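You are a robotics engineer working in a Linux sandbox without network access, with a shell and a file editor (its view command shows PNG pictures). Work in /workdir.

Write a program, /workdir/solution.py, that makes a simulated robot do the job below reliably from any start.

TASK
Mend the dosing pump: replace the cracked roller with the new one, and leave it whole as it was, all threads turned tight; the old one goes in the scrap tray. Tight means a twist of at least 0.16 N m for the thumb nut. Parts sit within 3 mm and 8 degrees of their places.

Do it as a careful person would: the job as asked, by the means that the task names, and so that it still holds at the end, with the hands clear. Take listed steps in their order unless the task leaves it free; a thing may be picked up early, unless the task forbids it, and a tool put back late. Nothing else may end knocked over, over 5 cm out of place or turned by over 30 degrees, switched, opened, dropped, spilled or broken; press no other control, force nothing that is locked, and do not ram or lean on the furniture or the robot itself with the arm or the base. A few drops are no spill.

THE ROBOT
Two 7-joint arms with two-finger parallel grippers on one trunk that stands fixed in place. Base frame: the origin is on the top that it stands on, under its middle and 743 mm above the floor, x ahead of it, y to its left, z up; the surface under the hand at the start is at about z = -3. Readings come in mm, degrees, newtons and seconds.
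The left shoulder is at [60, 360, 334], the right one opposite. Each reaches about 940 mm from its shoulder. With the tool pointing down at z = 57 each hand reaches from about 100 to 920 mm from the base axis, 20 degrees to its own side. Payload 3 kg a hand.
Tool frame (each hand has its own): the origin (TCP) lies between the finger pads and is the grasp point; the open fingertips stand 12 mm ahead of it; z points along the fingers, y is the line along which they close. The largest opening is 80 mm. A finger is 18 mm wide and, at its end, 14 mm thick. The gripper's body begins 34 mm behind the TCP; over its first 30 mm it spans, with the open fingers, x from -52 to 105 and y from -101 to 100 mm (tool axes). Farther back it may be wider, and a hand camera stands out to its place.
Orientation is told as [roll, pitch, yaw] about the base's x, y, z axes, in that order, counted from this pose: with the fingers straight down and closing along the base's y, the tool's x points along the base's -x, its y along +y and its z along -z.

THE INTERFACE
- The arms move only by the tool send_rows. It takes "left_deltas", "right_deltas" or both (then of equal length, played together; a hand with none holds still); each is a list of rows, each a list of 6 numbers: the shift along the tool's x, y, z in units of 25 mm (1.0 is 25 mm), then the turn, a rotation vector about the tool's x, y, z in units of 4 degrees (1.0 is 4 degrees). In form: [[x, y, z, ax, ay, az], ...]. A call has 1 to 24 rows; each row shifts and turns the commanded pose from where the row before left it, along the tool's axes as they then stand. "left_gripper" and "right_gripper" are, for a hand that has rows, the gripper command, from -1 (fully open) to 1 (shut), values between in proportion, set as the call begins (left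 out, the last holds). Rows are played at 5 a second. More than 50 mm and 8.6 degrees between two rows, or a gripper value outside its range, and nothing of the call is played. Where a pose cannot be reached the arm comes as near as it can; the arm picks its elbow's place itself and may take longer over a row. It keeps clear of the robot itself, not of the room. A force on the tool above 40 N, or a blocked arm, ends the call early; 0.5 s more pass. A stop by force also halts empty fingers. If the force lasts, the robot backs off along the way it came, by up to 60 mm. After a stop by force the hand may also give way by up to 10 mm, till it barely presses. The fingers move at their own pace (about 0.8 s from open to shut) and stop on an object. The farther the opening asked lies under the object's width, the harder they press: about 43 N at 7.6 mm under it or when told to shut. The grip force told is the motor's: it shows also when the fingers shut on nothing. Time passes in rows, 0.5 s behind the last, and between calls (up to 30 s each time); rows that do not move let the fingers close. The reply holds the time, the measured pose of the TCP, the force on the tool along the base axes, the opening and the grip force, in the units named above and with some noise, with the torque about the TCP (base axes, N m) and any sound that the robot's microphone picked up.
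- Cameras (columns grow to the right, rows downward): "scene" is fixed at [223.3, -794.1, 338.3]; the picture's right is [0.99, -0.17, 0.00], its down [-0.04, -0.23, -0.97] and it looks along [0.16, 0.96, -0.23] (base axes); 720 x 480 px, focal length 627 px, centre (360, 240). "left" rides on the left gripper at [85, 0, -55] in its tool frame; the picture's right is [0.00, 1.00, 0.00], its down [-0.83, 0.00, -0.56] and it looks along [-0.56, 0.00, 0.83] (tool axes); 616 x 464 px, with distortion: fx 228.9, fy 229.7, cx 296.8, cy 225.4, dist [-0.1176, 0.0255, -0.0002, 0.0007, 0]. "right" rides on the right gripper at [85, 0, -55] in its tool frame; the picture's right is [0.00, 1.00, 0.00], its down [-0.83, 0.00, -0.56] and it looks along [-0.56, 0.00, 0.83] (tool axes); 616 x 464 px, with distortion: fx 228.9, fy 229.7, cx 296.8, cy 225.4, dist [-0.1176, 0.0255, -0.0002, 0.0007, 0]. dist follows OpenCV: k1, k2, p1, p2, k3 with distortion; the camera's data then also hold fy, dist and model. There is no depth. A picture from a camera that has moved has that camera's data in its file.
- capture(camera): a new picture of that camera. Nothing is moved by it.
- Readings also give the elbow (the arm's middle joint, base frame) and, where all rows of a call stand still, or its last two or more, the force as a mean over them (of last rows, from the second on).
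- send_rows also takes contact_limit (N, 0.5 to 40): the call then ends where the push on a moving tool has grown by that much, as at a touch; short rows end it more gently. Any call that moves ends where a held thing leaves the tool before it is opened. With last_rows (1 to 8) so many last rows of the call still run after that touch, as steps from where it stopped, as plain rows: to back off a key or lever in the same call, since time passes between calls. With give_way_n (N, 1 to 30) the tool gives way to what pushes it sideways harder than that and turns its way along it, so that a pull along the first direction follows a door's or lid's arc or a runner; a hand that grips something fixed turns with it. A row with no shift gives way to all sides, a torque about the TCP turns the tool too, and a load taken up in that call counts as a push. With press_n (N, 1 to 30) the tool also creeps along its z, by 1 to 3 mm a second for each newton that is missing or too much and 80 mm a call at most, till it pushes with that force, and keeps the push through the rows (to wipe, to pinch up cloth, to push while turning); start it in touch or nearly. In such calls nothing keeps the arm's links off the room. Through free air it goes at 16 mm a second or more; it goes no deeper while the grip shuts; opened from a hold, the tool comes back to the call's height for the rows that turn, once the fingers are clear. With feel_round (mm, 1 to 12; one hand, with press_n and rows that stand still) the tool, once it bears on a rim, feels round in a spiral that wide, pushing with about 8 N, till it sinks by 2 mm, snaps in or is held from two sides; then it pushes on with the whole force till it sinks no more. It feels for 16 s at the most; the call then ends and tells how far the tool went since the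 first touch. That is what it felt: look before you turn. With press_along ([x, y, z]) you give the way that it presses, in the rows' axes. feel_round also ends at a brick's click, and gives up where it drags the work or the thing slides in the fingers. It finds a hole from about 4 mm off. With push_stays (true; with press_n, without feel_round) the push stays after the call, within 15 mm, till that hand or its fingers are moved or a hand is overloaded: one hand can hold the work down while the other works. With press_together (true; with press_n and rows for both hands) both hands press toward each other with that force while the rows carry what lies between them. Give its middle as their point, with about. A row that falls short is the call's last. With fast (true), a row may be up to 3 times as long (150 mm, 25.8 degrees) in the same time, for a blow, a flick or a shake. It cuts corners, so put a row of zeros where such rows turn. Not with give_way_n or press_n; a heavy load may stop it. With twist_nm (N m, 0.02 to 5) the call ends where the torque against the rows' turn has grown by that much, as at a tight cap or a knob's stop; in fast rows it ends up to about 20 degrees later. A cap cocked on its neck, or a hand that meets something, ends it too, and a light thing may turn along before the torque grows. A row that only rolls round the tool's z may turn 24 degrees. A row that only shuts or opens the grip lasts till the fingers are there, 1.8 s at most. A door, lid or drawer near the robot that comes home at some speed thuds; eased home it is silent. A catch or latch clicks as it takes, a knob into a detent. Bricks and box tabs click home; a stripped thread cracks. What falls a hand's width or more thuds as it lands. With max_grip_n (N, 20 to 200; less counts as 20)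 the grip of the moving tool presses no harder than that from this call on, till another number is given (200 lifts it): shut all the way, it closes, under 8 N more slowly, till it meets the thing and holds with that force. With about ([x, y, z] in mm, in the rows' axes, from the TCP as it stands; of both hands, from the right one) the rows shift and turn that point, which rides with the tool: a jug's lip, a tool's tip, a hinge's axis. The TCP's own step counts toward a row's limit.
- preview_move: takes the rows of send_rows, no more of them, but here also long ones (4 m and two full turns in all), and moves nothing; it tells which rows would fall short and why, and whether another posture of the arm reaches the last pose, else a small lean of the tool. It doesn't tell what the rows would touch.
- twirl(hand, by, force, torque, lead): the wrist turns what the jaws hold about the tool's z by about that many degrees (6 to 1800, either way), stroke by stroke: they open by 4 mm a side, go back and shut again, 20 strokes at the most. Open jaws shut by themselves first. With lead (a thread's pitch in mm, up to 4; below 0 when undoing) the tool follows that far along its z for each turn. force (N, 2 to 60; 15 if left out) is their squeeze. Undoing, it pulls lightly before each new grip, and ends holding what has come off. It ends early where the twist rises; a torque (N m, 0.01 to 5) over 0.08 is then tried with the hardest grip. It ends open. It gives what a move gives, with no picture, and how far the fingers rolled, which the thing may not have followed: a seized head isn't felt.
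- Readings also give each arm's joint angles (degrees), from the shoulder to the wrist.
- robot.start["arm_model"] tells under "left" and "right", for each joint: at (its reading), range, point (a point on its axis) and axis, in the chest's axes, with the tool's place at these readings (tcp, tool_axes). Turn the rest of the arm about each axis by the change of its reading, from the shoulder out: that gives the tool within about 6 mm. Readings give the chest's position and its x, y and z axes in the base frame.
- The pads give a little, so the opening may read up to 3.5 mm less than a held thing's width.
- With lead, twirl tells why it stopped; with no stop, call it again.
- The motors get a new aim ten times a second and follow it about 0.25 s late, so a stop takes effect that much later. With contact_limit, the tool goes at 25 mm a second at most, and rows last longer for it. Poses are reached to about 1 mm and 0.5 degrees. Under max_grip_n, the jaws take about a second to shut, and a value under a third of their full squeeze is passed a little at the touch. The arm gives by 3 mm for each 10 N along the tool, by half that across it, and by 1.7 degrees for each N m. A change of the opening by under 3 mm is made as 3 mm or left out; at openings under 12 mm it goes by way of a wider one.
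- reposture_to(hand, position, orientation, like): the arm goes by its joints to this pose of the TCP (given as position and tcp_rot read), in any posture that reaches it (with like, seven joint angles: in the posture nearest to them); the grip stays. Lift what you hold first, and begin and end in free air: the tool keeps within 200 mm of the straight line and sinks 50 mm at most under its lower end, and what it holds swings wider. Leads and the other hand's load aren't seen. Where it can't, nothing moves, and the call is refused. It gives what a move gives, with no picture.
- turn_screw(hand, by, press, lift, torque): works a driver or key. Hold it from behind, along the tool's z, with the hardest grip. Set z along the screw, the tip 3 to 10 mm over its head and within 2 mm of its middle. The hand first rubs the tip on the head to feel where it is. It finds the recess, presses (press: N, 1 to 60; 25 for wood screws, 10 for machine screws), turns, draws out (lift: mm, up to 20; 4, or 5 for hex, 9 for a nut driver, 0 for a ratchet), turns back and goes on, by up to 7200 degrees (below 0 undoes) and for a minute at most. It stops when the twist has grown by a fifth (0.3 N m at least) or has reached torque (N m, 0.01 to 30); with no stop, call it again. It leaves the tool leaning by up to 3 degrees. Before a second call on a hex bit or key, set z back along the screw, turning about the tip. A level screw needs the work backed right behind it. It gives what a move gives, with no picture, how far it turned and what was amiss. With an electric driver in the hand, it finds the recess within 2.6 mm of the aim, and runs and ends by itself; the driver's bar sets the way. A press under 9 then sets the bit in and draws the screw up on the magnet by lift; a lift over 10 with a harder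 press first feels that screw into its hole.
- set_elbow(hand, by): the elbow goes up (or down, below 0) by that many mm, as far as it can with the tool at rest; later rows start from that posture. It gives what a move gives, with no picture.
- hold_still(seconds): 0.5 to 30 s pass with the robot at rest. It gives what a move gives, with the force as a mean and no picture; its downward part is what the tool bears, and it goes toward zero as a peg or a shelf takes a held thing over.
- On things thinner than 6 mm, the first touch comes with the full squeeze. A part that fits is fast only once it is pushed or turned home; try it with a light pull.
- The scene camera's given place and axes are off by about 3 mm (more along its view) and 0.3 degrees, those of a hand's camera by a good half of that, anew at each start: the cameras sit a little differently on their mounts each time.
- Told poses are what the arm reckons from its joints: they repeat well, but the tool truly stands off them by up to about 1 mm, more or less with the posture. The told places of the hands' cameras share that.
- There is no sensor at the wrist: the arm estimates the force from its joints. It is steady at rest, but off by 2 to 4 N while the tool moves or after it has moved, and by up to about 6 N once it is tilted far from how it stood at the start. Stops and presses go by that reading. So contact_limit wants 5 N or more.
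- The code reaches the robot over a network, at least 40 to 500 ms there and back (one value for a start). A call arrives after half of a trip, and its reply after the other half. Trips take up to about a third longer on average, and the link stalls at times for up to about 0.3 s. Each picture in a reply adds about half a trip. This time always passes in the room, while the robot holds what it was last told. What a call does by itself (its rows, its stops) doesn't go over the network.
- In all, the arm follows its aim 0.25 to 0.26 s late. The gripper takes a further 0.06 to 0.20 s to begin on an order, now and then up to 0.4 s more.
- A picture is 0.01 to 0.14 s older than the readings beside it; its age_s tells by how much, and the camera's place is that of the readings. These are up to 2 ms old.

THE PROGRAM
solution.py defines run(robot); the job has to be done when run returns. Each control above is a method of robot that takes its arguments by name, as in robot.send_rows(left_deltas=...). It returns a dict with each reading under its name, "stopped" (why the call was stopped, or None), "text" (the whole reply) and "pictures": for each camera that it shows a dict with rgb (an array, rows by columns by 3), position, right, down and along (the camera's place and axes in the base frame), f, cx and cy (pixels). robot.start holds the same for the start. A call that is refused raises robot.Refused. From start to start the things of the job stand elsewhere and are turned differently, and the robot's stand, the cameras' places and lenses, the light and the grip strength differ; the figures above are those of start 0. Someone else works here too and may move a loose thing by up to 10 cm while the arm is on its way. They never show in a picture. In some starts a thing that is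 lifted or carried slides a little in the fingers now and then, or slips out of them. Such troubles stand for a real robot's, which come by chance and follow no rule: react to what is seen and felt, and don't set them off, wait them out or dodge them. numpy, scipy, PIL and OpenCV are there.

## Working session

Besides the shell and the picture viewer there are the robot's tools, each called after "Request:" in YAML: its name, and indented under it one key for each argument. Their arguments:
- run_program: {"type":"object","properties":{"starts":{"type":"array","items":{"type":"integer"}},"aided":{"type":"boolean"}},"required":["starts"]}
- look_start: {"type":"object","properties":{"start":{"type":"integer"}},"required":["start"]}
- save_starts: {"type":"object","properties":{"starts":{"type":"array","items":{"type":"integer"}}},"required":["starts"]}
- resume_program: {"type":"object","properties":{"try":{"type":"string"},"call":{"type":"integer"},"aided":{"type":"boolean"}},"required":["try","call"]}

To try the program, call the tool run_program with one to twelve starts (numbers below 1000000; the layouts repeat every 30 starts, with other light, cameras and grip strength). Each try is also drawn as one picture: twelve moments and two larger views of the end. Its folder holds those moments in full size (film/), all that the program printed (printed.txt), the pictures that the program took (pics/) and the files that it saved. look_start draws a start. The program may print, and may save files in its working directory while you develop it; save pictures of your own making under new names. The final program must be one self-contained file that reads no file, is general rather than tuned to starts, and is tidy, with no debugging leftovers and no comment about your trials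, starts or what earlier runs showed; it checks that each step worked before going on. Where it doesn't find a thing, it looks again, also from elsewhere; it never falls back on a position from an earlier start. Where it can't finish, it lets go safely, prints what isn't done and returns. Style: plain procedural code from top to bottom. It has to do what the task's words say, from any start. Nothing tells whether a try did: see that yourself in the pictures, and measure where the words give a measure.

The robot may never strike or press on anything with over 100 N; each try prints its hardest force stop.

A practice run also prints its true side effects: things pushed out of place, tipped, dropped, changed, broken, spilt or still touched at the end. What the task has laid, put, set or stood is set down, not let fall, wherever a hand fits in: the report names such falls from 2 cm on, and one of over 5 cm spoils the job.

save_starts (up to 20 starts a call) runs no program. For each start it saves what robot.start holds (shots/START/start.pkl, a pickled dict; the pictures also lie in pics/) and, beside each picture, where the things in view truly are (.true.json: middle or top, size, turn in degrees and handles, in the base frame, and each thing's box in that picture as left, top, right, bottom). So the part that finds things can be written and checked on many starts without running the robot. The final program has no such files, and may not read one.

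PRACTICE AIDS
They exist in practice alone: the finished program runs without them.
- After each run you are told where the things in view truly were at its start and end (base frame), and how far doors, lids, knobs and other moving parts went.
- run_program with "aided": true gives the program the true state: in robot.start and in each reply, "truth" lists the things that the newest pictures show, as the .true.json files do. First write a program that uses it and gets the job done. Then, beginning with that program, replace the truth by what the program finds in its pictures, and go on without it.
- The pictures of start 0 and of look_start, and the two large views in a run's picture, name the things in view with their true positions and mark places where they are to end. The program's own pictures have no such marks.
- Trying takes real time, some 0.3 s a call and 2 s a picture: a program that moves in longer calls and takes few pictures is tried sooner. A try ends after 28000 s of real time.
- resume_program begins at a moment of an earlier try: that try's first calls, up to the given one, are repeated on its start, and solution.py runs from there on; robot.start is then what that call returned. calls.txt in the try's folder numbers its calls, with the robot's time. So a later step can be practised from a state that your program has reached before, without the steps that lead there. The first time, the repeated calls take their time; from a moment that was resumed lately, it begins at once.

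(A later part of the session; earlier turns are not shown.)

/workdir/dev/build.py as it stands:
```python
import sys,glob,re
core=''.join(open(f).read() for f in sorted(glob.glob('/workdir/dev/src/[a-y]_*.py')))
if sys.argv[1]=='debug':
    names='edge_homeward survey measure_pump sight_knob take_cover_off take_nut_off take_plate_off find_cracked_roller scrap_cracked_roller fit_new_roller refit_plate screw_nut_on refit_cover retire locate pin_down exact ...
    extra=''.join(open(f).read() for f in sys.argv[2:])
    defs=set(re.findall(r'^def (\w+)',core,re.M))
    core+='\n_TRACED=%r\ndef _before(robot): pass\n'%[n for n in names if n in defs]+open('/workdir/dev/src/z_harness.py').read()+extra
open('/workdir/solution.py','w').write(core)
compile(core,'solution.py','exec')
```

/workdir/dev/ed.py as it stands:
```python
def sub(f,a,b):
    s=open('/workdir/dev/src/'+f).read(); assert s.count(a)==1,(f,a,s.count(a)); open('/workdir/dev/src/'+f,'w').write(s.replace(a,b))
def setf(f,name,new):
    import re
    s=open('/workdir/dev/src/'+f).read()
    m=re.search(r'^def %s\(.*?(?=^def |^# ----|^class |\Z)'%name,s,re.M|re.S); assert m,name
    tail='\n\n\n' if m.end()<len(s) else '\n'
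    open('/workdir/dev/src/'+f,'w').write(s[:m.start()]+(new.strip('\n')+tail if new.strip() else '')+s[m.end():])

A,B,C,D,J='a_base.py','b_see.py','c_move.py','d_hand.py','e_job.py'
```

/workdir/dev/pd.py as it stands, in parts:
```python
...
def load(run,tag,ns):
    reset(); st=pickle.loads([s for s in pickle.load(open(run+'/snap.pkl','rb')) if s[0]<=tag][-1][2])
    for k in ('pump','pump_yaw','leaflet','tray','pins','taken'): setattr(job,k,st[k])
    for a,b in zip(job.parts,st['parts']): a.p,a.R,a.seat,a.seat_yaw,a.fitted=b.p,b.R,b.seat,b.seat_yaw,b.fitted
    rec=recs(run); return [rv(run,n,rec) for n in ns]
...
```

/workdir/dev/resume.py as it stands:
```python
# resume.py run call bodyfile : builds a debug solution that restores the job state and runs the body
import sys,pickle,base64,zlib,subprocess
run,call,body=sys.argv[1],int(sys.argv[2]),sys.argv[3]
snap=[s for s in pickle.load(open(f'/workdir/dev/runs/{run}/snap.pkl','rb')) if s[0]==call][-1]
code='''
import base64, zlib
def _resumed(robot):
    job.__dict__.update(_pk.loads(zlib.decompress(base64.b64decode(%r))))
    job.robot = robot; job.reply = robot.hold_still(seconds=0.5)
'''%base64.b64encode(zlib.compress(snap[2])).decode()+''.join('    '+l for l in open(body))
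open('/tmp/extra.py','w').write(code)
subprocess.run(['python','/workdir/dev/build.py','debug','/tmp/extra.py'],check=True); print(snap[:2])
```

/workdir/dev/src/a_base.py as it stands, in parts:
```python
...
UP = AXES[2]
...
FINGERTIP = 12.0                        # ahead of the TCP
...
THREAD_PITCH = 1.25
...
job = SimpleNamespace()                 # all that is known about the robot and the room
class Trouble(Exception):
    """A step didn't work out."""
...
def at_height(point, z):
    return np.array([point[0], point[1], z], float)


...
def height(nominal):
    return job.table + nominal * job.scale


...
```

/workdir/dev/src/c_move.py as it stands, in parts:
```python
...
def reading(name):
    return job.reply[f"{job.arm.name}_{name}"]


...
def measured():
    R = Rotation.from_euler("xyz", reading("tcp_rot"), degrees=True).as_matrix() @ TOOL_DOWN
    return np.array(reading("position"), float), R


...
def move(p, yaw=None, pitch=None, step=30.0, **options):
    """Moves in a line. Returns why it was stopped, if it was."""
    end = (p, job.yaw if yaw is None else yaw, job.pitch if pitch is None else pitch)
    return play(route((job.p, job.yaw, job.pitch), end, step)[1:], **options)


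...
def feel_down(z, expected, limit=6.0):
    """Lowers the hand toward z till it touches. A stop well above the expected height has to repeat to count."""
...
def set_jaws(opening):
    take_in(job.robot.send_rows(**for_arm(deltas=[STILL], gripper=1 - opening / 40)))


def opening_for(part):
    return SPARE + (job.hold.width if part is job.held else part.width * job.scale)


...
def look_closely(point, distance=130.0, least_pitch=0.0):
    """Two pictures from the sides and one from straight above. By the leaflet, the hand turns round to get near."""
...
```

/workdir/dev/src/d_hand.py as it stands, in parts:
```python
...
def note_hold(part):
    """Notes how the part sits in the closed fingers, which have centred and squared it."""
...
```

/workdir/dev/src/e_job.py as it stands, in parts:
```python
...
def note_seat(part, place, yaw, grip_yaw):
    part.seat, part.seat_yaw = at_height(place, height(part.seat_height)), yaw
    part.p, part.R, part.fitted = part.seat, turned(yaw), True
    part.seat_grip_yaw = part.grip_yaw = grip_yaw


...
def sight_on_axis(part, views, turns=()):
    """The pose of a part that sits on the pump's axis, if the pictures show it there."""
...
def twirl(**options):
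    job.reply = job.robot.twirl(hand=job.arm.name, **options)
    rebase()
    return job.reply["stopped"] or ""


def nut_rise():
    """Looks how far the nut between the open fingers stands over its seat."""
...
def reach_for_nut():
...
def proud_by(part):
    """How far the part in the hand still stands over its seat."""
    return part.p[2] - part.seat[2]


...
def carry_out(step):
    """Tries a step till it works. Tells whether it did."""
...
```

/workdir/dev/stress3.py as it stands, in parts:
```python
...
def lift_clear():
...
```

```bash
cd /workdir/dev && cat src/b_see.py; diff -r src src_bak7; ls /workdir /workdir/dev/runs | head -40
```

```text
# ---------------------------------------------------------------- pictures

def channels(picture):
    return np.log(blur(picture["rgb"].astype(np.float32), 0.7) + 3)


def tints(logs):
    return np.diff(logs - job.arm.white, axis=-1)


def learn_colours(picture):
    """Takes white from the gripper's body, and the table's tint from a picture that is mostly table."""
    logs = channels(picture)
    body = logs[410:450, 100:500].mean((0, 1))
    job.arm.white = body - body.mean()
    job.arm.table_tint = np.median(tints(logs[:200]), (0, 1))


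def make_view(picture, R, opening):
    """Adds colour maps, from 0 to 1, to a picture."""
    logs = channels(picture)
    red, green, blue = (logs - job.arm.white).transpose(2, 0, 1)
    off_tint = np.linalg.norm(blur(tints(logs), 0.8) - job.arm.table_tint, axis=2)
    table = ramp(off_tint / norm(job.arm.table_tint), 0.85, 0.3)
    light = np.log(np.exp(logs).mean(2))
    light -= np.median(light[:BODY_ROW][table[:BODY_ROW] >= np.percentile(table[:BODY_ROW], 85)])
    hole = ramp(light - blur(light, 5), 0, -0.7)
    view = dict(picture, tool=R, grain=1, edges={}, table=table, light=light, hole=hole, warmth=red - green,
                yellow=ramp(green - blue, 0.3, 0.7) * ramp(red - green, 0.75, 0.55),
                red=ramp(red - green, 0.45, 0.8),
                brown=ramp(red - green, 0.05, 0.25) * ramp(red - green, 1.1, 0.75)
                * ramp(3 * (red - green) - (green - blue) - 0.6 * np.maximum(light, 0), -0.9, 0.6),
                dark=ramp(light, 0.3, -0.9))
    view["pale"] = (0.7 * ramp(light, -0.1, 1.1) + 0.3 * (1 - table)) * (1 - view["red"]) * (1 - view["yellow"])
    view["open"] = np.ones(light.shape, np.float32)
    view["open"][BODY_ROW:] = 0
    for _, across, along in finger_boxes(opening + 1):
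        face = np.array(list(itertools.product([9], across, along)))
        pixels = project(view, (face - CAMERA) @ R.T + picture["position"])
        cv2.fillConvexPoly(view["open"], cv2.convexHull(pixels.round().astype(np.int32)), 0)
    return view


def eye_of(view):
    return view["position"] + view["tool"] @ job.arm.camera_error


def project(view, points):
    rays = np.atleast_2d(points) - eye_of(view)
    depth = np.maximum(rays @ view["along"], 1.0)
    x, y = np.clip(rays @ view["right"] / depth, -3, 3), np.clip(rays @ view["down"] / depth, -3, 3)
    k1, k2, p1, p2, k3 = view["dist"]
    r2 = x * x + y * y
    radial = 1 + r2 * (k1 + r2 * (k2 + r2 * k3))
    return np.c_[view["f"] * (x * radial + 2 * p1 * x * y + p2 * (r2 + 2 * x * x)) + view["cx"],
                 view["fy"] * (y * radial + p1 * (r2 + 2 * y * y) + 2 * p2 * x * y) + view["cy"]]


def ray_through(view, pixel):
    lens = np.array([[view["f"], 0, view["cx"]], [0, view["fy"], view["cy"]], [0, 0, 1]])
    x, y = cv2.undistortPointsIter(np.array([[pixel]], float), lens, np.array(view["dist"], float), None, None,
                                   (cv2.TERM_CRITERIA_COUNT, 30, 0))[0, 0]
    ray = x * np.array(view["right"]) + y * np.array(view["down"]) + view["along"]
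    return ray / norm(ray)


def sample(view, colour, points):
    """A colour map at points in the room; zero where the hand hides them."""
    pixels = project(view, np.reshape(points, (-1, 3))).astype(np.float32).reshape(len(points), -1, 2)
    return cv2.remap(view[colour] * view["open"], pixels, None, cv2.INTER_LINEAR)


def from_above(view, colour, z):
    return sample(view, colour, np.dstack([MAP_X, MAP_Y, np.full(MAP_X.shape, z)]))


def distances_to(place):
    return np.hypot(MAP_X - place[0], MAP_Y - place[1])


def peaks(response, count, apart):
    """The places and values of the highest peaks in a map of the table."""
    response, found = response.copy(), []
    for _ in range(count):
        cell = np.unravel_index(response.argmax(), response.shape)
        found.append((np.array([MAP_X[cell], MAP_Y[cell], 0.0]), float(response[cell])))
        response[distances_to(found[-1][0]) < apart] = -np.inf
    return found


def patch(yaw, along, across):
    """A filter for maps of the table: the mean over a turned rectangle."""
    reach = np.ceil(np.hypot(np.abs(along).max(), np.abs(across).max()) / CELL)
    x, y = CELL * np.mgrid[-reach:reach + 1, -reach:reach + 1]
    u, v, _ = np.tensordot(turned(yaw).T, [x, y, 0 * x], 1)
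    inside = (u >= along[0]) & (u <= along[1]) & (v >= across[0]) & (v <= across[1])
    return (inside / inside.sum()).astype(np.float32)


def mean_over(image, yaw, along, across):
    return cv2.filter2D(image, -1, patch(yaw, along, across), borderType=cv2.BORDER_REPLICATE)


# ---------------------------------------------------------------- matching parts with pictures

def window(part, view, p, R, margin):
    """The rows and columns that the part covers, or None if it is out of the picture."""
    pixels = project(view, job.scale * np.vstack([piece[0] for piece in part.pieces]) @ R.T + p)
    size, margin = (view["open"].shape[1], BODY_ROW), margin * view["grain"]
    low, high = np.clip([pixels.min(0) - margin, pixels.max(0) + margin], 0, size).astype(int)
    middle = project(view, p)[0]
    if min(*middle, *(size - middle)) < 5 or not view["open"][int(middle[1]), int(middle[0])]:
        return None
    return slice(low[1], high[1]), slice(low[0], high[0])


def edges(image, grain):
    return blur(image, 0.7 * grain) - blur(image, 2.5 * grain)


def coarse(view, p):
    """The view with its edges as soft as they would be from far off."""
    return dict(view, grain=np.clip(round(1.4 * view["f"] / norm(p - eye_of(view))), 1, 3))


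def sketch(part, view, p, R, area):
    """The edges that the part would show in its colour map."""
    rows, columns = area
    size = (columns.stop - columns.start, rows.stop - rows.start)
    canvas = np.zeros((3 * size[1], 3 * size[0]), np.float32)
    level = (eye_of(view) - p) @ R[:, 2] / job.scale
    for corners, shade, end_shade in part.pieces[::1 if level > 0 else -1]:
        pixels = project(view, job.scale * corners @ R.T + p) - (columns.start, rows.start)
        pixels = (16 * (3 * pixels + 1)).round().astype(np.int32)
        cv2.fillConvexPoly(canvas, cv2.convexHull(pixels), shade, shift=4)
        if end_shade != shade and not corners[0, 2] < level < corners[-1, 2]:
            cv2.fillConvexPoly(canvas, np.split(pixels, 2)[int(level > 0)], end_shade, shift=4)
    return edges(cv2.resize(canvas, size, interpolation=cv2.INTER_AREA), view["grain"]) * view["open"][area]


def edges_seen(view, colour):
    key = colour, view["grain"]
    if key not in view["edges"]:
        view["edges"][key] = edges(view[colour], view["grain"]) * view["open"]
    return view["edges"][key]


def likeness(part, view, p, R):
    """How well the picture shows the part in that pose, up to 1."""
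    area = window(part, view, p, R, 8)
    if area is None:
        return 0.0
    drawn, seen = sketch(part, view, p, R, area), edges_seen(view, part.colour)[area]
    near = np.minimum(blur(np.abs(drawn), 1.5 * view["grain"]) / 0.05, 1)
    return float((drawn * seen).sum() / np.sqrt((drawn ** 2).sum() * (near * (seen ** 2 + 4e-4)).sum() + 1e-9))


def line_of_sight(part, view, p, R, reach):
    """The ray to the part's origin, searched for within reach of p."""
    area = window(part, view, p, R, 5)
    if area is None:
        return None
    pad = int(reach * view["f"] / norm(p - eye_of(view))) + 1
    seen = np.pad(edges_seen(view, part.colour), pad)
    seen = seen[area[0].start:area[0].stop + 2 * pad, area[1].start:area[1].stop + 2 * pad]
    shift = cv2.minMaxLoc(cv2.matchTemplate(seen, sketch(part, view, p, R, area), cv2.TM_CCORR))[3]
    return ray_through(view, project(view, p)[0] + shift - pad)


def triangulate(part, views, p, R, reach):
    """Where the lines of sight meet; where they leave it open, the height of p is kept."""
    normal, target = np.diag([1e-6, 1e-6, 0.004]), np.diag([1e-6, 1e-6, 0.004]) @ p
    for view in views:
        ray = line_of_sight(part, view, p, R, reach)
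        if ray is not None:
            across = AXES - np.outer(ray, ray)
            normal, target = normal + across, target + across @ eye_of(view)
    return np.linalg.solve(normal, target)


def climb(score, count):
    """The highest score near zero, for arguments that matter in steps of about one."""
    best = np.zeros(count)
    for size in (1.0, 0.4):
        simplex = best + size * np.vstack([np.zeros(count), np.eye(count)])
        best = minimize(lambda u: -score(u), best, method="Nelder-Mead",
                        options=dict(initial_simplex=simplex, xatol=0.04, fatol=1, maxfev=60 * count)).x
    return best


def refine(part, views, p, R, shifts, turns=()):
    """The best pose near (p, R) by the given shifts and turns, and its likeness in each view."""
    shifts, turns = np.reshape(shifts, (-1, 3)), np.reshape(turns, (-1, 3))

    def pose(u):
        turn = Rotation.from_rotvec(4 * u[len(shifts):] @ turns, degrees=True).as_matrix()
        return p + u[:len(shifts)] @ shifts, turn @ R

    best = climb(lambda u: sum(likeness(part, view, *pose(u)) for view in views), len(shifts) + len(turns))
    return *pose(best), [likeness(part, view, *pose(best)) for view in views]


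def attitudes(part, tilt):
    """The ways in which a loose part may be turned when it rests at that tilt."""
    yaw = heading(part.R[:, 0]) if part.R[2, 2] > 0.7 else part.seat_yaw
    turns = range(0, 360, 20) if tilt % 180 else range(-60, 60, 12) if part is job.plate else [0]
    return [turned(yaw + turn, -tilt) for turn in turns]


def rough_poses(part, views, place, support, reach):
    """The best (likeness, p, R) near that place for each tilt that the part may rest at, the best first."""
    views, best = [coarse(view, place) for view in views], []
    for tilt in part.rests:
        poses = []
        for R in attitudes(part, tilt):
            p = triangulate(part, views, at_height(place, support + lowest(part, R)), R, reach)
            poses.append((np.mean([likeness(part, view, p, R) for view in views]), p, R))
        best.append(max(poses, key=lambda pose: pose[0]))
    return sorted(best, key=lambda pose: -pose[0])


def nut_way_up(views, p, R):
    """A flat nut has the same outline either way up, but its top is plain and its underside has a collar."""
    rim = p + NUT_RIM * job.scale * R[:, 2]
    upright = R if R[2, 2] > 0 else R @ TOOL_DOWN
    rings = job.scale * np.array([disc(radius, 5, 5)[0][:36] for radius in np.arange(6, 11, 0.5)]) @ upright.T + rim
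    sectors = [sample(view, "light", rings).reshape(len(rings), 12, 3).mean(2) for view in views]
    ridge = np.median(np.abs(np.diff(sectors, 2, axis=1)).max(1))
    R = upright @ TOOL_DOWN if ridge > 0.035 else upright
    return rim - NUT_RIM * job.scale * R[:, 2], R


def exact_pose(part, views, place, support, reach):
    """(p, R, likeness in each view) of a part near that place: at rest on a flat top, unless it clearly leans."""
    soft, fits = [coarse(view, place) for view in views], []
    for _, p, R in rough_poses(part, views, place, support, reach):
        resting = [UP] if part is job.plate or abs(R[2, 2]) < 0.9 else []
        for turns, doubt in ((resting, 0.0), (R.T if part is job.plate else R.T[:2], 0.06)):
            fit = refine(part, views, *refine(part, soft, p, R, AXES, turns)[:2], AXES, turns)
            off_support = abs(min(afloat(part, *fit[:2]), 5))
            fits.append((np.mean(fit[2]) - doubt - 0.02 * max(0, off_support - 3), *fit))
    _, p, R, likes = max(fits, key=lambda fit: fit[0])
    likes = np.mean([likes, [likeness(part, view, p, R) for view in soft]], 0)
    if part is job.nut and abs(R[2, 2]) > 0.7:
        p, R = nut_way_up(views, p, R)
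    if is_roller(part) and R[2, 2] < 0:
        R = R @ TOOL_DOWN
    return p, R, likes


def support_at(place):
    """The height of what a part would lie on."""
    return height(BOX_TOP) if gap(at_height(place, height(25)), pump_blocks()[:1]) < 0 else job.table


def afloat(part, p, R):
    """How far a part in that pose is from resting on the table or on the pump's box."""
    return p[2] - lowest(part, R) - support_at(p)


def spots(plan, width):
    """The places where something of about that width stands out in a map of the table, however faintly."""
    size = width / CELL
    round_about = blur(plan, 0.8 * size)
    spread = np.sqrt(np.maximum(blur(plan ** 2, 0.8 * size) - round_about ** 2, 0) + 0.05 ** 2)
    return [place for place, value in peaks((blur(plan, 0.25 * size) - round_about) / spread, 14, 25) if value > 0.4]


def over_head(place):
    return norm((place - job.pump)[:2]) < 45


def is_another(part, p):
    """Whether what looks like the part at that point is known to be something else."""
    rollers = [pin for pin in job.pins if part is job.new and norm(pin - part.seat) > 1]
    return gap(p, sum(map(part_blocks, loose_parts(part)), [])) < 4 or any(norm(p - pin) < 12 for pin in rollers)


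def sightings(part, views):
    """The places where the pictures seem to show a loose part, the likeliest first."""
    seeds, found = [], []
    for view, level, rise in itertools.product(views, (0, BOX_TOP, PIN_TOP), {part.foot, part.radius}):
        support = height(level)
        for place in spots(from_above(view, part.colour, support + rise), part.width):
            point = at_height(place, support + rise)
            borne = over_head(place) if level == PIN_TOP else support_at(place) == support
            if borne and in_sight(eye_of(view), point) and all(norm(point - seed) > 10 for seed, _ in seeds):
                seeds.append((point, support))
    for seed, support in seeds:
        seen = [view for view in views if in_sight(eye_of(view), seed) and window(part, view, seed, AXES, 0)]
        if not seen:
            continue
        like, p, R = rough_poses(part, seen, seed, support, 8)[0]
        resting = -12 < afloat(part, p, R) < (60 if over_head(p) else 25)
        if like > 0.4 and resting and not is_another(part, p):
            found.append((like * min(len(seen), 3) ** 0.3 * ramp(gap(p, tray_blocks()), -40, 20), p))
    places = []
    for _, p in sorted(found, key=lambda item: -item[0]):
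        if all(norm(p - other) > 20 for other in places):
            places.append(p)
    return places


# ---------------------------------------------------------------- the things that stand on the table

def map_table(views):
    """Marks where the bare table is seen in any of the pictures."""
    bare = np.max([blur(from_above(view, "table", job.table), 0.7) for view in views], 0)
    job.taken = ramp(bare, 0.95, 0.75).astype(np.float32)


def find_pump(views):
    """Looks for the pump's footprint with the cover's knob over it. Tells whether it was found."""
    yaws = np.arange(-30, 31, 3)
    fits = np.array([2.3 * mean_over(job.taken, yaw, (-58, 58), (-86, 86))
                     - 2.3 * mean_over(job.taken, yaw, (-80, 80), (-108, 108)) for yaw in yaws])
    found = []
    for place, value in peaks(fits.max(0), 8, 60):
        p = triangulate(job.cover, views, at_height(place, height(job.cover.seat_height)), AXES, 20)
        like = np.mean(sorted(likeness(job.cover, view, p, AXES) for view in views)[-3:])
        if value > 0.3 and like > 0.3 and abs(p[2] - height(job.cover.seat_height)) < 30:
            found.append((like + value, p))
    if found:
        job.cover.p = max(found, key=lambda item: item[0])[1]
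        job.pump = at_height(job.cover.p, 0)
        job.pump_yaw = float(yaws[fits[:, distances_to(job.pump) < 10].max(1).argmax()])
    return bool(found)


def find_leaflet():
    """The leaflet's foot is the long straight end of the bare table behind the pump; it leans back from there."""
    behind = MAP_X > job.pump[0] + 75
    feet = []
    for yaw in np.arange(-40, 41, 2):
        step = mean_over(job.taken, yaw, (1, 12), (-180, 180)) - mean_over(job.taken, yaw, (-12, -1), (-180, 180))
        feet.append((*peaks(step * behind, 1, 0)[0], yaw))
    place, value, yaw = max(feet, key=lambda foot: foot[1])
    job.leaflet = []
    if value > 0.5:
        along = np.arange(-330, 331, CELL)
        line = place + 8 * toward(yaw) + along[:, None] * toward(yaw + 90)
        cells = ((line[:, 1::-1] - (MAP_Y[0, 0], MAP_X[0, 0])) / CELL).astype(np.float32)[None]
        bare = along[cv2.remap(job.taken, cells, None, cv2.INTER_LINEAR)[0] < 0.5]
        right, left = max(bare[bare < -150], default=-330), min(bare[bare > 150], default=330)
        R = turned(yaw, -LEAFLET_LEAN)
        foot = at_height(place, job.table + 10) + (left + right) / 2 * toward(yaw + 90)
        job.leaflet = [block(foot + R @ [160, 0, -100], R, [175, (left - right) / 2, 100])]


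def find_tray(views):
    """Looks for the rim of the yellow scrap tray, leaving out what lies beside it. Tells whether it was found."""
    rim = job.table + TRAY_HEIGHT
    seen = np.sum([from_above(view, "open", rim) for view in views], 0)
    yellow = np.sum([from_above(view, "yellow", rim) > 0.25 for view in views], 0) > 0.5 * np.maximum(seen, 1)
    broad = cv2.morphologyEx(binary_fill_holes(yellow).astype(np.uint8), cv2.MORPH_OPEN,
                             cv2.getStructuringElement(cv2.MORPH_ELLIPSE, (17, 17)))
    outlines = cv2.findContours(broad, cv2.RETR_EXTERNAL, cv2.CHAIN_APPROX_NONE)[0]
    if not outlines:
        return False
    (column, row), size, angle = cv2.minAreaRect(max(outlines, key=cv2.contourArea))
    half = np.array(size) * CELL / 2
    if half.min() < 35 or half.max() > 75:
        return False
    job.tray = SimpleNamespace(p=np.array([MAP_X[0, 0] + row * CELL, MAP_Y[0, 0] + column * CELL, 0]),
                               yaw=90 - angle, half=half)
    return True
/workdir:
dev
pics
runs
shots
solution.py
start0

/workdir/dev/runs:
003_start0
004_start0
005_start0
006_start0
007_start0
008_start0
009_start0
010_start0
011_start0
012_start0
013_start0
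014_start0
015_start0
016_start1
016_start10
016_start11
016_start12
016_start2
016_start3
016_start4
016_start5
016_start6
016_start7
016_start8
016_start9
017_start13
017_start2
018_start0
018_start13
018_start2
018_start5
```

```bash
cd /workdir/dev && ls runs | tail -15; cat lg.sh; grep -n -E "take_nut_off|nut_rise|twirl|TROUBLE" runs/048_start229/log.txt | cut -c1-330 | head -70; echo; cat runs/049*/log.txt | cut -c1-250 | head -40; ls /tmp/*.py | tail -5
```

```text
047_start131
047_start132
047_start133
047_start134
048_start220
048_start221
048_start222
048_start223
048_start224
048_start225
048_start226
048_start227
048_start228
048_start229
049_start229
#!/bin/bash
# lg.sh run from_pattern nlines
grep -v -E "\. pic|> refine|< refine" runs/$1/log.txt | sed -e 's/; the commanded pose now.*got"/"/; s/stopped in row \([0-9]*\) (left hand): the force on the tool changed by as much as was asked/TOUCH r\1/; s/send_ //; s/contact_limit/cl/; s/left_gripper/g/; s/^ *//' | awk -v p="$2" -v n=$3 -v k=${4:-1} '$0~p{c++} c>=k{print; if(++m>=n) exit}' | cut -c1-${5:-230}
79:> take_nut_off @55
103:  . 72 175s L twirl 0 {'by': -1500.0, 'force': 30.0, 'torque': 1.0, 'lead': -1.25} [363.3, 14.3, 98.4] [-0.4, -0.2, 50.1]  F [1.0, 0.0, 0.0] w 45.1  ['fingers rolled: -770.0', 'strokes: 5'] 
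104:  > nut_rise 
108:  < nut_rise 2.84 
113:  . 78 255s L twirl 0 {'by': -1500.0, 'force': 30.0, 'torque': 1.0, 'lead': -1.25} [363.2, 14.1, 100.7] [0.2, 0.6, 49.8]  F [-0.0, 1.0, -1.0] w 44.7  ['fingers rolled: -910.0', 'strokes: 6'] 
114:  > nut_rise 
118:  < nut_rise 5.94 
120:  . 81 320s L twirl 0 {'by': -1500.0, 'force': 30.0, 'torque': 1.0, 'lead': -1.25} [363.4, 14.5, 103.6] [0.3, 0.2, 50.0]  F [-1.0, 0.0, 1.0] w 45.2  ['fingers rolled: -730.0', 'strokes: 5'] 
121:  > nut_rise 
125:  < nut_rise 8.37 
130:  . 87 387s L twirl 0 {'by': -1500.0, 'force': 30.0, 'torque': 1.0, 'lead': -1.25} [363.9, 15.1, 108.4] [0.0, -0.1, 49.4]  F [0.0, 0.0, -1.0] w 45.1  ['fingers rolled: -730.0', 'strokes: 5'] 
131:  > nut_rise 
135:  < nut_rise 8.38 
137:  . 90 451s L twirl 0 {'by': -1500.0, 'force': 30.0, 'torque': 1.0, 'lead': -1.25} [364.3, 15.1, 107.3] [0.0, -0.2, 50.3]  F [-0.0, -1.0, -1.0] w 45.1  ['fingers rolled: -730.0', 'strokes: 5'] 
138:  > nut_rise 
142:  < nut_rise 8.34 
144:  . 93 515s L twirl 0 {'by': -1500.0, 'force': 30.0, 'torque': 1.0, 'lead': -1.25} [363.6, 14.4, 107.5] [0.0, -0.3, 49.8]  F [-1.0, 0.0, -0.0] w 45.2  ['fingers rolled: -730.0', 'strokes: 5'] 
145:  > nut_rise 
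149:  < nut_rise 8.52 
151:  . 96 580s L twirl 0 {'by': -1500.0, 'force': 30.0, 'torque': 1.0, 'lead': -1.25} [362.7, 13.6, 109.1] [-0.1, -0.3, 49.9]  F [0.0, -0.0, -0.0] w 45.1  ['fingers rolled: -730.0', 'strokes: 5'] 
152:  > nut_rise 
156:  < nut_rise 8.36 
161:  . 102 647s L twirl 0 {'by': -1500.0, 'force': 30.0, 'torque': 1.0, 'lead': -1.25} [363.3, 14.2, 108.5] [0.0, 0.3, 49.6]  F [-1.0, 0.0, -2.0] w 45.1  ['fingers rolled: -730.0', 'strokes: 5'] 
162:  > nut_rise 
166:  < nut_rise 8.44 
168:  . 105 711s L twirl 0 {'by': -1500.0, 'force': 30.0, 'torque': 1.0, 'lead': -1.25} [363.6, 14.4, 107.8] [0.0, -0.2, 49.3]  F [-1.0, -0.0, -1.0] w 45.1  ['fingers rolled: -730.0', 'strokes: 5'] 
169:  > nut_rise 
173:  < nut_rise 8.36 
174:  !! TROUBLE the thumb nut doesn't come off
181:> take_nut_off @111
193:  . 122 812s L twirl 0 {'by': -1500.0, 'force': 30.0, 'torque': 1.0, 'lead': -1.25} [364.7, 15.6, 108.8] [0.5, -0.2, 49.7]  F [-0.0, 0.0, -0.0] w 44.1  ['fingers rolled: -950.0', 'strokes: 6'] 
194:  > nut_rise 
198:  < nut_rise 8.53 
200:  . 125 890s L twirl 0 {'by': -1500.0, 'force': 30.0, 'torque': 1.0, 'lead': -1.25} [364.6, 15.6, 108.1] [0.0, -0.8, 49.9]  F [-1.0, 1.0, -0.0] w 45.1  ['fingers rolled: -910.0', 'strokes: 6'] 
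201:  > nut_rise 
205:  < nut_rise 8.47 
210:  . 131 957s L twirl 0 {'by': -1500.0, 'force': 30.0, 'torque': 1.0, 'lead': -1.25} [364.2, 15.2, 107.5] [0.0, -0.6, 49.6]  F [-1.0, -0.0, -2.0] w 45.1  ['fingers rolled: -730.0', 'strokes: 5'] 
211:  > nut_rise 
215:  < nut_rise 8.04 
217:  . 134 1005s L twirl 0 {'by': -1500.0, 'force': 30.0, 'torque': 1.0, 'lead': -1.25} [363.5, 13.6, 110.7] [-0.1, -0.3, 49.9]  F [-1.0, 0.0, -1.0] w 29.1  ['fingers rolled: -550.0', 'strokes: 4', 'stopped: it has come off its thread and is still held'] 
672:  . 367 1436s L twirl 0 {'by': 1800.0, 'force': 15.0, 'torque': 0.25, 'lead': 1.25} [363.6, 14.6, 99.6] [0.0, 0.0, 79.1] q[-19.0, 28.0, 62.0] F [-2.0, -0.0, -1.0] w 45.2  ['fingers rolled: 1180.0', 'strokes: 7'] 
673:  > nut_rise 
677:  < nut_rise 4.16 
682:  . 373 1507s L twirl 0 {'by': 1800.0, 'force': 15.0, 'torque': 0.25, 'lead': 1.25} [363.6, 14.5, 95.8] [-0.1, -0.7, 79.9] q[-20.0, 30.0, 63.0] F [-2.0, -0.0, -0.0] w 45.4  ['fingers rolled: 980.0', 'strokes: 6'] 
683:  > nut_rise 
687:  < nut_rise 0.50 
689:  . 376 1536s L twirl 0 {'by': 1800.0, 'force': 15.0, 'torque': 0.25, 'lead': 1.25} [363.6, 14.3, 94.2] [-0.1, 0.2, -138.6]  F [-0.0, -1.0, -1.0] w 44.7  ['fingers rolled: 163.0', 'strokes: 3', 'stopped: the twist at the wrist rose to the torque asked for'] 
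690:  > nut_rise 
694:  < nut_rise 0.12 

. 1 722s L hold_ 0 {'seconds': 0.5} [329.5, 29.9, 350.1] [-0.1, 0.1, 0.3]  F [1.0, -0.0, -1.0] w 45.1 T-0.04  
. 2 723s L send_ 1 {'gripper': -0.05} [330.1, 29.7, 350.4] [-0.1, 0.1, -0.2]  F [1.0, -0.0, -1.0] w 42.1   
. 3 724s L send_ 1  [330.1, 29.7, 350.3] [-0.1, 0.1, -0.2]  F [1.0, -0.0, -1.0] w 42.1   
. 4 726s L send_ 2  [364.6, 14.3, 349.4] [0.0, 0.2, -0.2]  F [-0.0, -0.0, -0.0] w 42.1   
. 5 728s L send_ 7  [363.7, 14.7, 125.3] [0.0, -0.1, -0.2]  F [-2.0, 0.0, -0.0] w 42.1   
. 6 729s L send_ 1  [364.2, 14.3, 120.4] [-0.1, -0.2, -0.3]  F [-1.0, 1.0, 1.0] w 42.1   
. 7 730s L send_ 1  [363.4, 14.9, 119.0] [-0.1, -0.1, -0.2]  F [-1.0, 1.0, 1.0] w 42.1   
. 8 731s L send_ 1  [364.7, 14.3, 120.2] [0.5, 0.2, 0.3]  F [-1.0, -1.0, 1.0] w 42.1   
. 9 732s L send_ 1  [363.1, 14.0, 119.9] [0.0, -0.1, -0.2]  F [-0.0, 0.0, 1.0] w 42.1   
. 10 734s L send_ 7 {'limit': 7.0} [362.8, 14.2, 104.2] [-0.1, -0.1, -0.2]  F [-0.0, 1.0, -0.0] w 42.1   
. 11 735s L send_ 1  [362.8, 14.2, 104.3] [-0.1, -0.2, -0.2]  F [-0.0, 1.0, -0.0] w 42.1   
. 12 736s L send_ 1  [364.1, 14.7, 103.1] [0.1, 0.4, 0.3]  F [-1.0, 1.0, -1.0] w 42.1   
. 13 738s L send_ 1  [363.7, 13.9, 104.3] [-0.1, -0.2, -0.2]  F [-1.0, 2.0, -1.0] w 42.1   
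. 14 738s L send_ 1  [363.2, 14.2, 104.1] [-0.1, -0.2, -0.2]  F [0.0, 1.0, -2.0] w 42.1   
> nut_rise @14
  . pic 1 call 15
  > refine thumb nut [view] [363.6, 14.4, 97.0] R(t0.0 y0.0) [[0.0, 0.0, 1.0],[0.0, 1.0, -0.0]] 
  < refine [[363.6, 14.4, 97.4],R(t0.0 y0.0),[0.88]] 
< nut_rise 8.38 
rise 8.38269491247432
. 16 741s L send_ 1 {'gripper': 1.0} [363.2, 14.4, 104.0] [0.0, -0.1, -0.2]  F [-0.0, 2.0, -1.0] w 28.6   
. 17 743s L send_ 8 {'limit': 10.0} [363.1, 14.2, 111.4] [-0.1, -0.1, -0.2]  F [-1.0, 1.0, -2.0] w 28.6   
stop 
. pic 2 call 18
{'name': 'thumb nut', 'centre': [364.0, 14.0, 105.0], 'size': [30.0, 30.0, 15.0], 'yaw': 166.0, 'tilt': 0, 'foot_top_z': [97.0, 112.0]}
. 19 747s L send_ 10 {'limit': 10.0} [363.1, 15.0, 114.2] [0.0, -0.1, 29.8]  F [-2.0, 0.0, -2.0] w 28.6   
stop 
. pic 3 call 20
{'name': 'thumb nut', 'centre': [363.0, 15.0, 108.0], 'size': [30.0, 30.0, 15.0], 'yaw': -164.0, 'tilt': 0, 'foot_top_z': [100.0, 115.0]}
/tmp/v1.py
/tmp/v2.py
/tmp/v3.py
/tmp/v4.py
/tmp/x.py
```

```bash
cd /workdir/dev && for r in runs/048_start22[0-8]; do echo == $r; awk '/> take_nut_off/{f=1} /> take_plate_off/{f=0} f' $r/log.txt | grep -E "< nut_rise|twirl" | sed -E 's/.*(< nut_rise.*)/\1/; s/.*twirl.*(come off).*/come off/; s/.*twirl.*/tw/' | tr '\n' ' '; echo; done
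```

```text
== runs/048_start220
tw < nut_rise 3.34  tw < nut_rise 5.94  tw < nut_rise 8.39  come off 
== runs/048_start221
tw < nut_rise 3.61  come off 
== runs/048_start222
tw < nut_rise 3.48  tw < nut_rise 6.56  come off 
== runs/048_start223
tw < nut_rise 3.84  tw < nut_rise 6.54  come off 
== runs/048_start224
tw < nut_rise 2.81  tw < nut_rise 6.09  tw < nut_rise 6.80  tw < nut_rise 6.61  come off 
== runs/048_start225
tw < nut_rise 3.07  tw < nut_rise 6.43  come off 
== runs/048_start226
tw < nut_rise 2.53  tw < nut_rise 4.99  tw < nut_rise 7.59  come off 
== runs/048_start227
tw < nut_rise 3.76  tw < nut_rise 6.56  come off 
== runs/048_start228
tw < nut_rise 3.37  tw < nut_rise 6.22  tw < nut_rise 8.81  come off 
```

```bash
cd /workdir/dev && cat > /tmp/p200.py <<'EOF'
exec(open('ed.py').read())
setf(J,'unscrew_nut','''
def nut_lifts_off():
    """Tries the nut with a light pull, and keeps hold of it if it comes along."""
    reach_for_nut()
    set_jaws(0)
    if move(job.p + 8 * UP, step=1, contact_limit=10) or abs(reading("width") - job.nut.width * job.scale) > 3:
        set_jaws(opening_for(job.nut))
        return False
    return True


def unscrew_nut():
    """Turns the nut off the stud and ends holding it. Once it rises no more, it is at the end of its thread."""
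    nut = job.nut
    for _ in range(9):
        before = proud_by(nut)
        reach_for_nut()
        stopped = twirl(by=-1500, force=30, torque=1.0, lead=-THREAD_PITCH)
        if "come off" in stopped or 5 < nut_rise() < before + 0.7 and nut_lifts_off():
            nut.p = at_height(measured()[0], job.p[2] - FINGERTIP - nut.tip * job.scale)
            note_hold(nut)
            return lift_clear()
    raise Trouble("the thumb nut doesn't come off")
''')
EOF
python /tmp/p200.py && python - <<'EOF'
import pickle
s=pickle.load(open('/workdir/dev/runs/048_start229/snap.pkl','rb'))
print([(a,b) for a,b,_ in s][:20])
EOF
cat > /tmp/body.py <<'EOF'
for step in (take_nut_off, take_plate_off):
    print(step.__name__, carry_out(step))
EOF
python resume.py 048_start229 55 /tmp/body.py; sed -n 50,60p /workdir/runs/048_start229/calls.txt 2>/dev/null | cut -c1-150; ls /workdir/runs | tail -3
```

```text
[(7, 'survey'), (14, 'measure_pump'), (27, 'sight_knob'), (35, 'take_cover_off'), (35, 'pick_up'), (48, 'lay_aside'), (55, 'take_nut_off'), (107, 'draw_back'), (108, 'straighten_arm'), (111, 'take_nut_off'), (138, 'lay_aside'), (144, 'take_plate_off'), (151, 'pick_up'), (163, 'lay_aside'), (170, 'find_cracked_roller'), (177, 'scrap_cracked_roller'), (177, 'pick_up'), (195, 'locate'), (205, 'fit_new_roller'), (213, 'locate')]
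(55, 'take_nut_off')
50 82.0 s send_rows
51 85.3 s send_rows
52 87.1 s send_rows
53 89.9 s send_rows
54 91.1 s send_rows
55 92.6 s send_rows
56 94.0 s send_rows
57 95.9 s send_rows
58 96.2 s capture
59 98.2 s send_rows
60 98.6 s capture
048_start228
048_start229
049_start229
```

Request:
resume_program:
  try: "048_start229"
  call: 55
  aided: true

```text
start 229: the program ran to its end; ended at 404 s after 69 calls; force stops 0; side effects: none; picture: runs/050_start229/film.png
truly, at the start (base frame, mm): new roller middle [287.0, 298.0, 3.0], turned 80.0 degrees; pump roller middle [375.0, -1.0, 57.0], turned -83.0 degrees; pump roller middle [371.0, 31.0, 57.0], turned -83.0 degrees; rotor plate middle [359.0, 13.0, 76.0], turned -83.0 degrees; thumb nut middle [363.0, 14.0, 89.0], turned -83.0 degrees; pump cover middle [363.0, 14.0, 82.0], turned -83.0 degrees; cracked roller middle [345.0, 12.0, 57.0], turned -83.0 degrees; scrap top [396.0, -264.0, -4.0], turned -86.0 degrees; leaflet middle [613.0, -20.0, 128.0], turned -72.0 degrees; scrap tray middle [396.0, -264.0, 6.0], turned -86.0 degrees
truly, at the end (base frame, mm): pump roller middle [375.0, -1.0, 57.0], turned -83.0 degrees; pump roller middle [371.0, 31.0, 57.0], turned -83.0 degrees; rotor plate middle [258.0, -65.0, 0.0], turned -29.0 degrees; thumb nut middle [233.0, 26.0, 0.0], turned -76.0 degrees; pump cover middle [443.0, 242.0, 32.0], turned -113.0 degrees; cracked roller middle [345.0, 12.0, 57.0], turned -83.0 degrees; scrap top [396.0, -264.0, -4.0], turned -86.0 degrees; scrap tray middle [396.0, -264.0, 6.0], turned -86.0 degrees; leaflet middle [613.0, -20.0, 128.0], turned -72.0 degrees
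take_nut_off True
take_plate_off True
clock 403.8 cpu 2
```

```bash
cd /workdir/dev && ls -la runs | head -3; bash lg.sh 050_start229 take_nut_off 70 1 220
```

```text
lrwxrwxrwx 1 agent agent 7 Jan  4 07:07 runs -> ../runs
> take_nut_off @1
. 2 95s L 3  [441.7, 242.7, 164.2] [-0.2, -0.3, -30.4]  F [-0.0, 1.0, -2.0] w 42.7   
. 3 97s L 5  [447.6, 78.9, 164.3] [-0.1, 0.2, -0.3]  F [-0.0, 1.0, -1.0] w 42.7   
. 5 100s L 4  [446.4, -51.3, 165.5] [-0.1, 0.2, -0.3]  F [-1.0, 1.0, -2.0] w 42.7   
. 7 101s L 2  [449.1, 15.9, 163.3] [-0.6, -0.4, 0.1]  F [-1.0, 0.0, 1.0] w 42.7   
> sight_on_axis thumb nut [view,view,view] 
< sight_on_axis [[364.0, 14.3, 89.6],R(t0.0 y0.0)] 
> note_seat thumb nut [363.7, 14.4, 0.0] 0 0 
< note_seat None EST thumb nut [363.7, 14.4, 89.0] err [0.7, 0.4, 0.0] truetilt 0
. 9 103s L 1 {'gripper': -0.05} [448.9, 15.4, 163.1] [-0.4, -0.3, 0.1]  F [-1.0, 0.0, 1.0] w 42.7   
. 10 104s L 3  [363.5, 15.5, 163.4] [-0.4, -0.4, 0.2]  F [-1.0, 1.0, 0.0] w 42.7   
. 11 106s L 2  [364.7, 15.2, 116.5] [-0.4, -0.3, 0.2]  F [-1.0, 1.0, -1.0] w 42.7   
. 12 107s L 1  [364.6, 15.4, 111.1] [-0.4, -0.3, 0.1]  F [-0.0, 1.0, -0.0] w 42.7   
. 13 108s L 1  [363.7, 14.4, 111.3] [0.2, 0.1, 0.1]  F [-1.0, 0.0, -1.0] w 42.7   
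. 14 110s L 7 {'limit': 7.0} [363.6, 13.9, 95.6] [0.2, 0.1, 0.1]  F [0.0, 1.0, 1.0] w 42.7   
. 15 111s L 1  [363.5, 14.0, 95.6] [0.2, 0.1, 0.1]  F [-0.0, 1.0, 1.0] w 42.7   
. 16 112s L 1  [363.5, 14.9, 95.5] [0.2, 0.1, 0.1]  F [-1.0, 0.0, 1.0] w 42.7   
. 17 113s L 1  [364.1, 13.8, 95.3] [-0.3, -0.2, -0.4]  F [1.0, 1.0, -0.0] w 42.7   
. 18 114s L 1  [363.1, 15.0, 95.3] [-0.1, 0.3, 0.1]  F [1.0, 0.0, -1.0] w 42.7   
. 19 177s L twirl 0 {'by': -1500.0, 'force': 30.0, 'torque': 1.0, 'lead': -1.25} [363.3, 14.2, 97.6] [-0.3, 0.6, 50.0]  F [-0.0, 0.0, -0.0] w 45.6  ['fingers rolled: -770.0', 'strokes: 5'] 
> nut_rise 
< nut_rise 2.71 
. 21 179s L 2  [363.4, 14.0, 98.1] [0.1, -0.1, 39.7]  F [-0.0, 1.0, -1.0] w 45.6   
. 22 180s L 1  [364.5, 14.7, 98.0] [0.1, 0.0, 40.4]  F [-0.0, 0.0, -1.0] w 45.6   
. 23 181s L 1  [363.1, 14.6, 98.8] [-0.1, 0.2, 39.9]  F [-0.0, 0.0, -1.0] w 45.6   
. 24 182s L 1  [364.1, 14.2, 97.7] [-0.1, 0.2, 39.9]  F [-1.0, 0.0, -2.0] w 45.6   
. 25 245s L twirl 0 {'by': -1500.0, 'force': 30.0, 'torque': 1.0, 'lead': -1.25} [363.2, 14.0, 99.7] [0.5, 0.0, 50.2]  F [-0.0, 1.0, -1.0] w 45.1  ['fingers rolled: -730.0', 'strokes: 5'] 
> nut_rise 
< nut_rise 5.38 
. 27 247s L 2  [364.1, 14.1, 100.7] [-0.1, 0.0, 39.8]  F [0.0, 0.0, -2.0] w 45.1   
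. 28 248s L 1  [362.7, 14.3, 100.5] [-0.1, 0.0, 39.9]  F [-1.0, 0.0, -1.0] w 45.1   
. 29 249s L 1  [364.1, 15.0, 101.8] [-0.1, 0.0, 40.4]  F [-1.0, 0.0, -2.0] w 45.1   
. 30 250s L 1  [364.0, 13.8, 100.6] [0.6, -0.1, 39.9]  F [-2.0, 1.0, -2.0] w 45.1   
. 31 313s L twirl 0 {'by': -1500.0, 'force': 30.0, 'torque': 1.0, 'lead': -1.25} [363.3, 14.1, 102.1] [-0.2, 0.3, 50.1]  F [-1.0, 1.0, -0.0] w 45.4  ['fingers rolled: -730.0', 'strokes: 5'] 
> nut_rise 
< nut_rise 7.94 
. 33 315s L 2  [363.1, 13.9, 103.1] [0.1, -0.1, 39.9]  F [-1.0, 1.0, -0.0] w 45.4   
. 34 316s L 1  [364.3, 14.8, 104.1] [0.1, -0.1, 40.0]  F [-1.0, 1.0, -0.0] w 45.4   
. 35 317s L 1  [363.4, 15.0, 102.8] [-0.2, 0.3, 40.0]  F [-1.0, 0.0, 0.0] w 45.4   
. 36 318s L 1  [364.2, 13.6, 103.9] [0.1, -0.1, 40.1]  F [-1.0, 1.0, 0.0] w 45.4   
. 37 350s L twirl 0 {'by': -1500.0, 'force': 30.0, 'torque': 1.0, 'lead': -1.25} [364.3, 14.6, 108.9] [0.3, 0.0, 49.9]  F [-0.0, 1.0, -1.0] w 28.6  ['fingers rolled: -370.0', 'strokes: 3', 'stopped: it has come off its t
> seen_in_hand 
< seen_in_hand 0.50 
. 39 353s L 6  [364.2, 14.9, 121.2] [0.3, 0.0, 49.9]  F [-1.0, -0.0, -1.0] w 28.6   HOLD thumb nut err [0.8, -0.5, -0.3] tilt 0
. 40 355s L 4  [364.4, 14.2, 141.3] [0.3, 0.0, 50.0]  F [-0.0, 1.0, -2.0] w 28.6   HOLD thumb nut err [0.4, 0.1, -0.2] tilt 0
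> lay_aside @40
> set_down [[234.0, 26.0, 6.9],0.00,0.00] 
. 41 358s L 8  [233.5, 26.1, 141.2] [0.3, 0.1, 0.1]  F [0.0, 0.0, -1.0] w 28.6   HOLD thumb nut err [0.5, -0.1, -0.3] tilt 0
. 42 360s L 6  [234.1, 26.6, 21.9] [0.2, 0.0, 0.1]  F [-1.0, 0.0, 0.0] w 28.6   HOLD thumb nut err [0.1, -0.6, 0.4] tilt 0
. 43 363s L 13 {'limit': 6.0} [233.9, 26.1, 6.6] [0.2, 0.0, 0.1]  F [-2.0, 1.0, 1.0] w 28.6  ["TOUCH r10"] HOLD thumb nut err [0.9, -0.1, 0.1] tilt 0
. 44 364s L 1 {'gripper': -0.06} [233.8, 26.1, 6.5] [0.2, 0.0, 0.1]  F [-1.0, 0.0, -0.0] w 42.6   
. 45 365s L 3  [233.8, 26.4, 30.9] [0.2, 0.0, 0.1]  F [-0.0, -0.0, -1.0] w 42.6   
> take_plate_off @46
. 46 367s L 4  [233.0, 27.2, 150.6] [0.0, -0.1, 0.1]  F [1.0, 0.0, -1.0] w 42.6   
. 47 369s L 7  [449.5, 80.0, 150.3] [0.0, 0.0, 0.1]  F [-1.0, -1.0, 1.0] w 42.6   
. 49 372s L 4  [448.5, -49.7, 150.5] [0.0, -0.1, 0.1]  F [0.0, -0.0, -1.0] w 42.6   
. 51 375s L 2  [448.5, 13.7, 150.7] [0.1, -0.1, 0.1]  F [-0.0, -0.0, -1.0] w 42.6   
> sight_on_axis rotor plate [view,view,view] [[0.0, 0.0, 1.0]] 
< sight_on_axis [[363.9, 14.2, 76.6],R(t0.0 y66.8)] 
> note_seat rotor plate [363.9, 14.2, 76.6] 66.77 -53.23 
< note_seat None EST rotor plate [363.9, 14.2, 75.9] err [0.7, 0.7, -0.1] truetilt 0
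> pick_up rotor plate @53
. 53 377s L 1 {'gripper': 0.13} [448.6, 13.7, 150.7] [0.0, -0.1, 0.1]  F [0.0, -0.0, -1.0] w 34.4   
> choose_grip rotor plate 
< choose_grip [[[363.9, 14.2, 86.8],-53.23,0],20.63,34.63] 
. 54 380s L 8  [364.1, 13.7, 150.1] [-0.1, -0.1, -53.4]  F [-0.0, -0.0, 0.0] w 34.4   
. 55 381s L 1  [363.5, 14.0, 128.1] [-0.1, 0.0, -53.2]  F [-1.0, 1.0, -1.0] w 34.4   
. 56 382s L 1  [363.6, 14.0, 120.1] [-0.1, -0.1, -53.2]  F [-1.0, 1.0, -1.0] w 34.4   
. 57 385s L 12 {'limit': 7.0} [363.9, 13.8, 86.4] [-0.1, -0.1, -53.2]  F [-1.0, -0.0, -1.0] w 34.4   
. 58 386s L 1  [363.9, 13.8, 86.6] [-0.1, -0.1, -53.2]  F [-1.0, -0.0, -1.0] w 34.4   
```

```bash
cd /workdir/dev && cat > /tmp/body.py <<'EOF'
global twirl
nut = job.nut
p, _ = sight_on_axis(nut, look_closely(at_height(job.pump, height(nut.seat_height))))
job.pump = at_height((job.pump + p) / 2, 0)
note_seat(nut, job.pump, 0, 0)
for _ in range(2):
    reach_for_nut(); twirl(by=-1500, force=30, torque=1.0, lead=-THREAD_PITCH); print('rise', nut_rise())
print('still threaded ->', nut_lifts_off())
plain = twirl
def masked(**o):
    if 'come off' in plain(**o):
        print('masking come off'); feel_down(job.p[2] - 6, job.p[2], 6); set_jaws(opening_for(nut))
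    return ''
twirl = masked
print(carry_out(take_nut_off))
EOF
python resume.py 048_start229 55 /tmp/body.py
```

```text
(55, 'take_nut_off')
```

Request:
resume_program:
  try: "048_start229"
  call: 55
  aided: true

```text
start 229: the program ran to its end; ended at 389 s after 52 calls; force stops 0; side effects: none; picture: runs/051_start229/film.png
truly, at the start (base frame, mm): new roller middle [287.0, 298.0, 3.0], turned 80.0 degrees; pump roller middle [375.0, -1.0, 57.0], turned -83.0 degrees; pump roller middle [371.0, 31.0, 57.0], turned -83.0 degrees; rotor plate middle [359.0, 13.0, 76.0], turned -83.0 degrees; thumb nut middle [363.0, 14.0, 89.0], turned -83.0 degrees; pump cover middle [363.0, 14.0, 82.0], turned -83.0 degrees; cracked roller middle [345.0, 12.0, 57.0], turned -83.0 degrees; scrap top [396.0, -264.0, -4.0], turned -86.0 degrees; leaflet middle [613.0, -20.0, 128.0], turned -72.0 degrees; scrap tray middle [396.0, -264.0, 6.0], turned -86.0 degrees
truly, at the end (base frame, mm): new roller middle [287.0, 298.0, 3.0], turned 80.0 degrees; pump roller middle [375.0, -1.0, 57.0], turned -83.0 degrees; pump roller middle [371.0, 31.0, 57.0], turned -83.0 degrees; rotor plate middle [359.0, 13.0, 76.0], turned -83.0 degrees; thumb nut middle [234.0, 25.0, 0.0], turned 135.0 degrees; pump cover middle [443.0, 242.0, 32.0], turned -113.0 degrees; cracked roller middle [345.0, 12.0, 57.0], turned -83.0 degrees; scrap top [396.0, -264.0, -4.0], turned -86.0 degrees; scrap tray middle [396.0, -264.0, 6.0], turned -86.0 degrees; leaflet middle [613.0, -20.0, 128.0], turned -72.0 degrees
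rise 2.9236013416252717
rise 6.43398206559614
still threaded -> False
masking come off
True
clock 388.5 cpu 2
```

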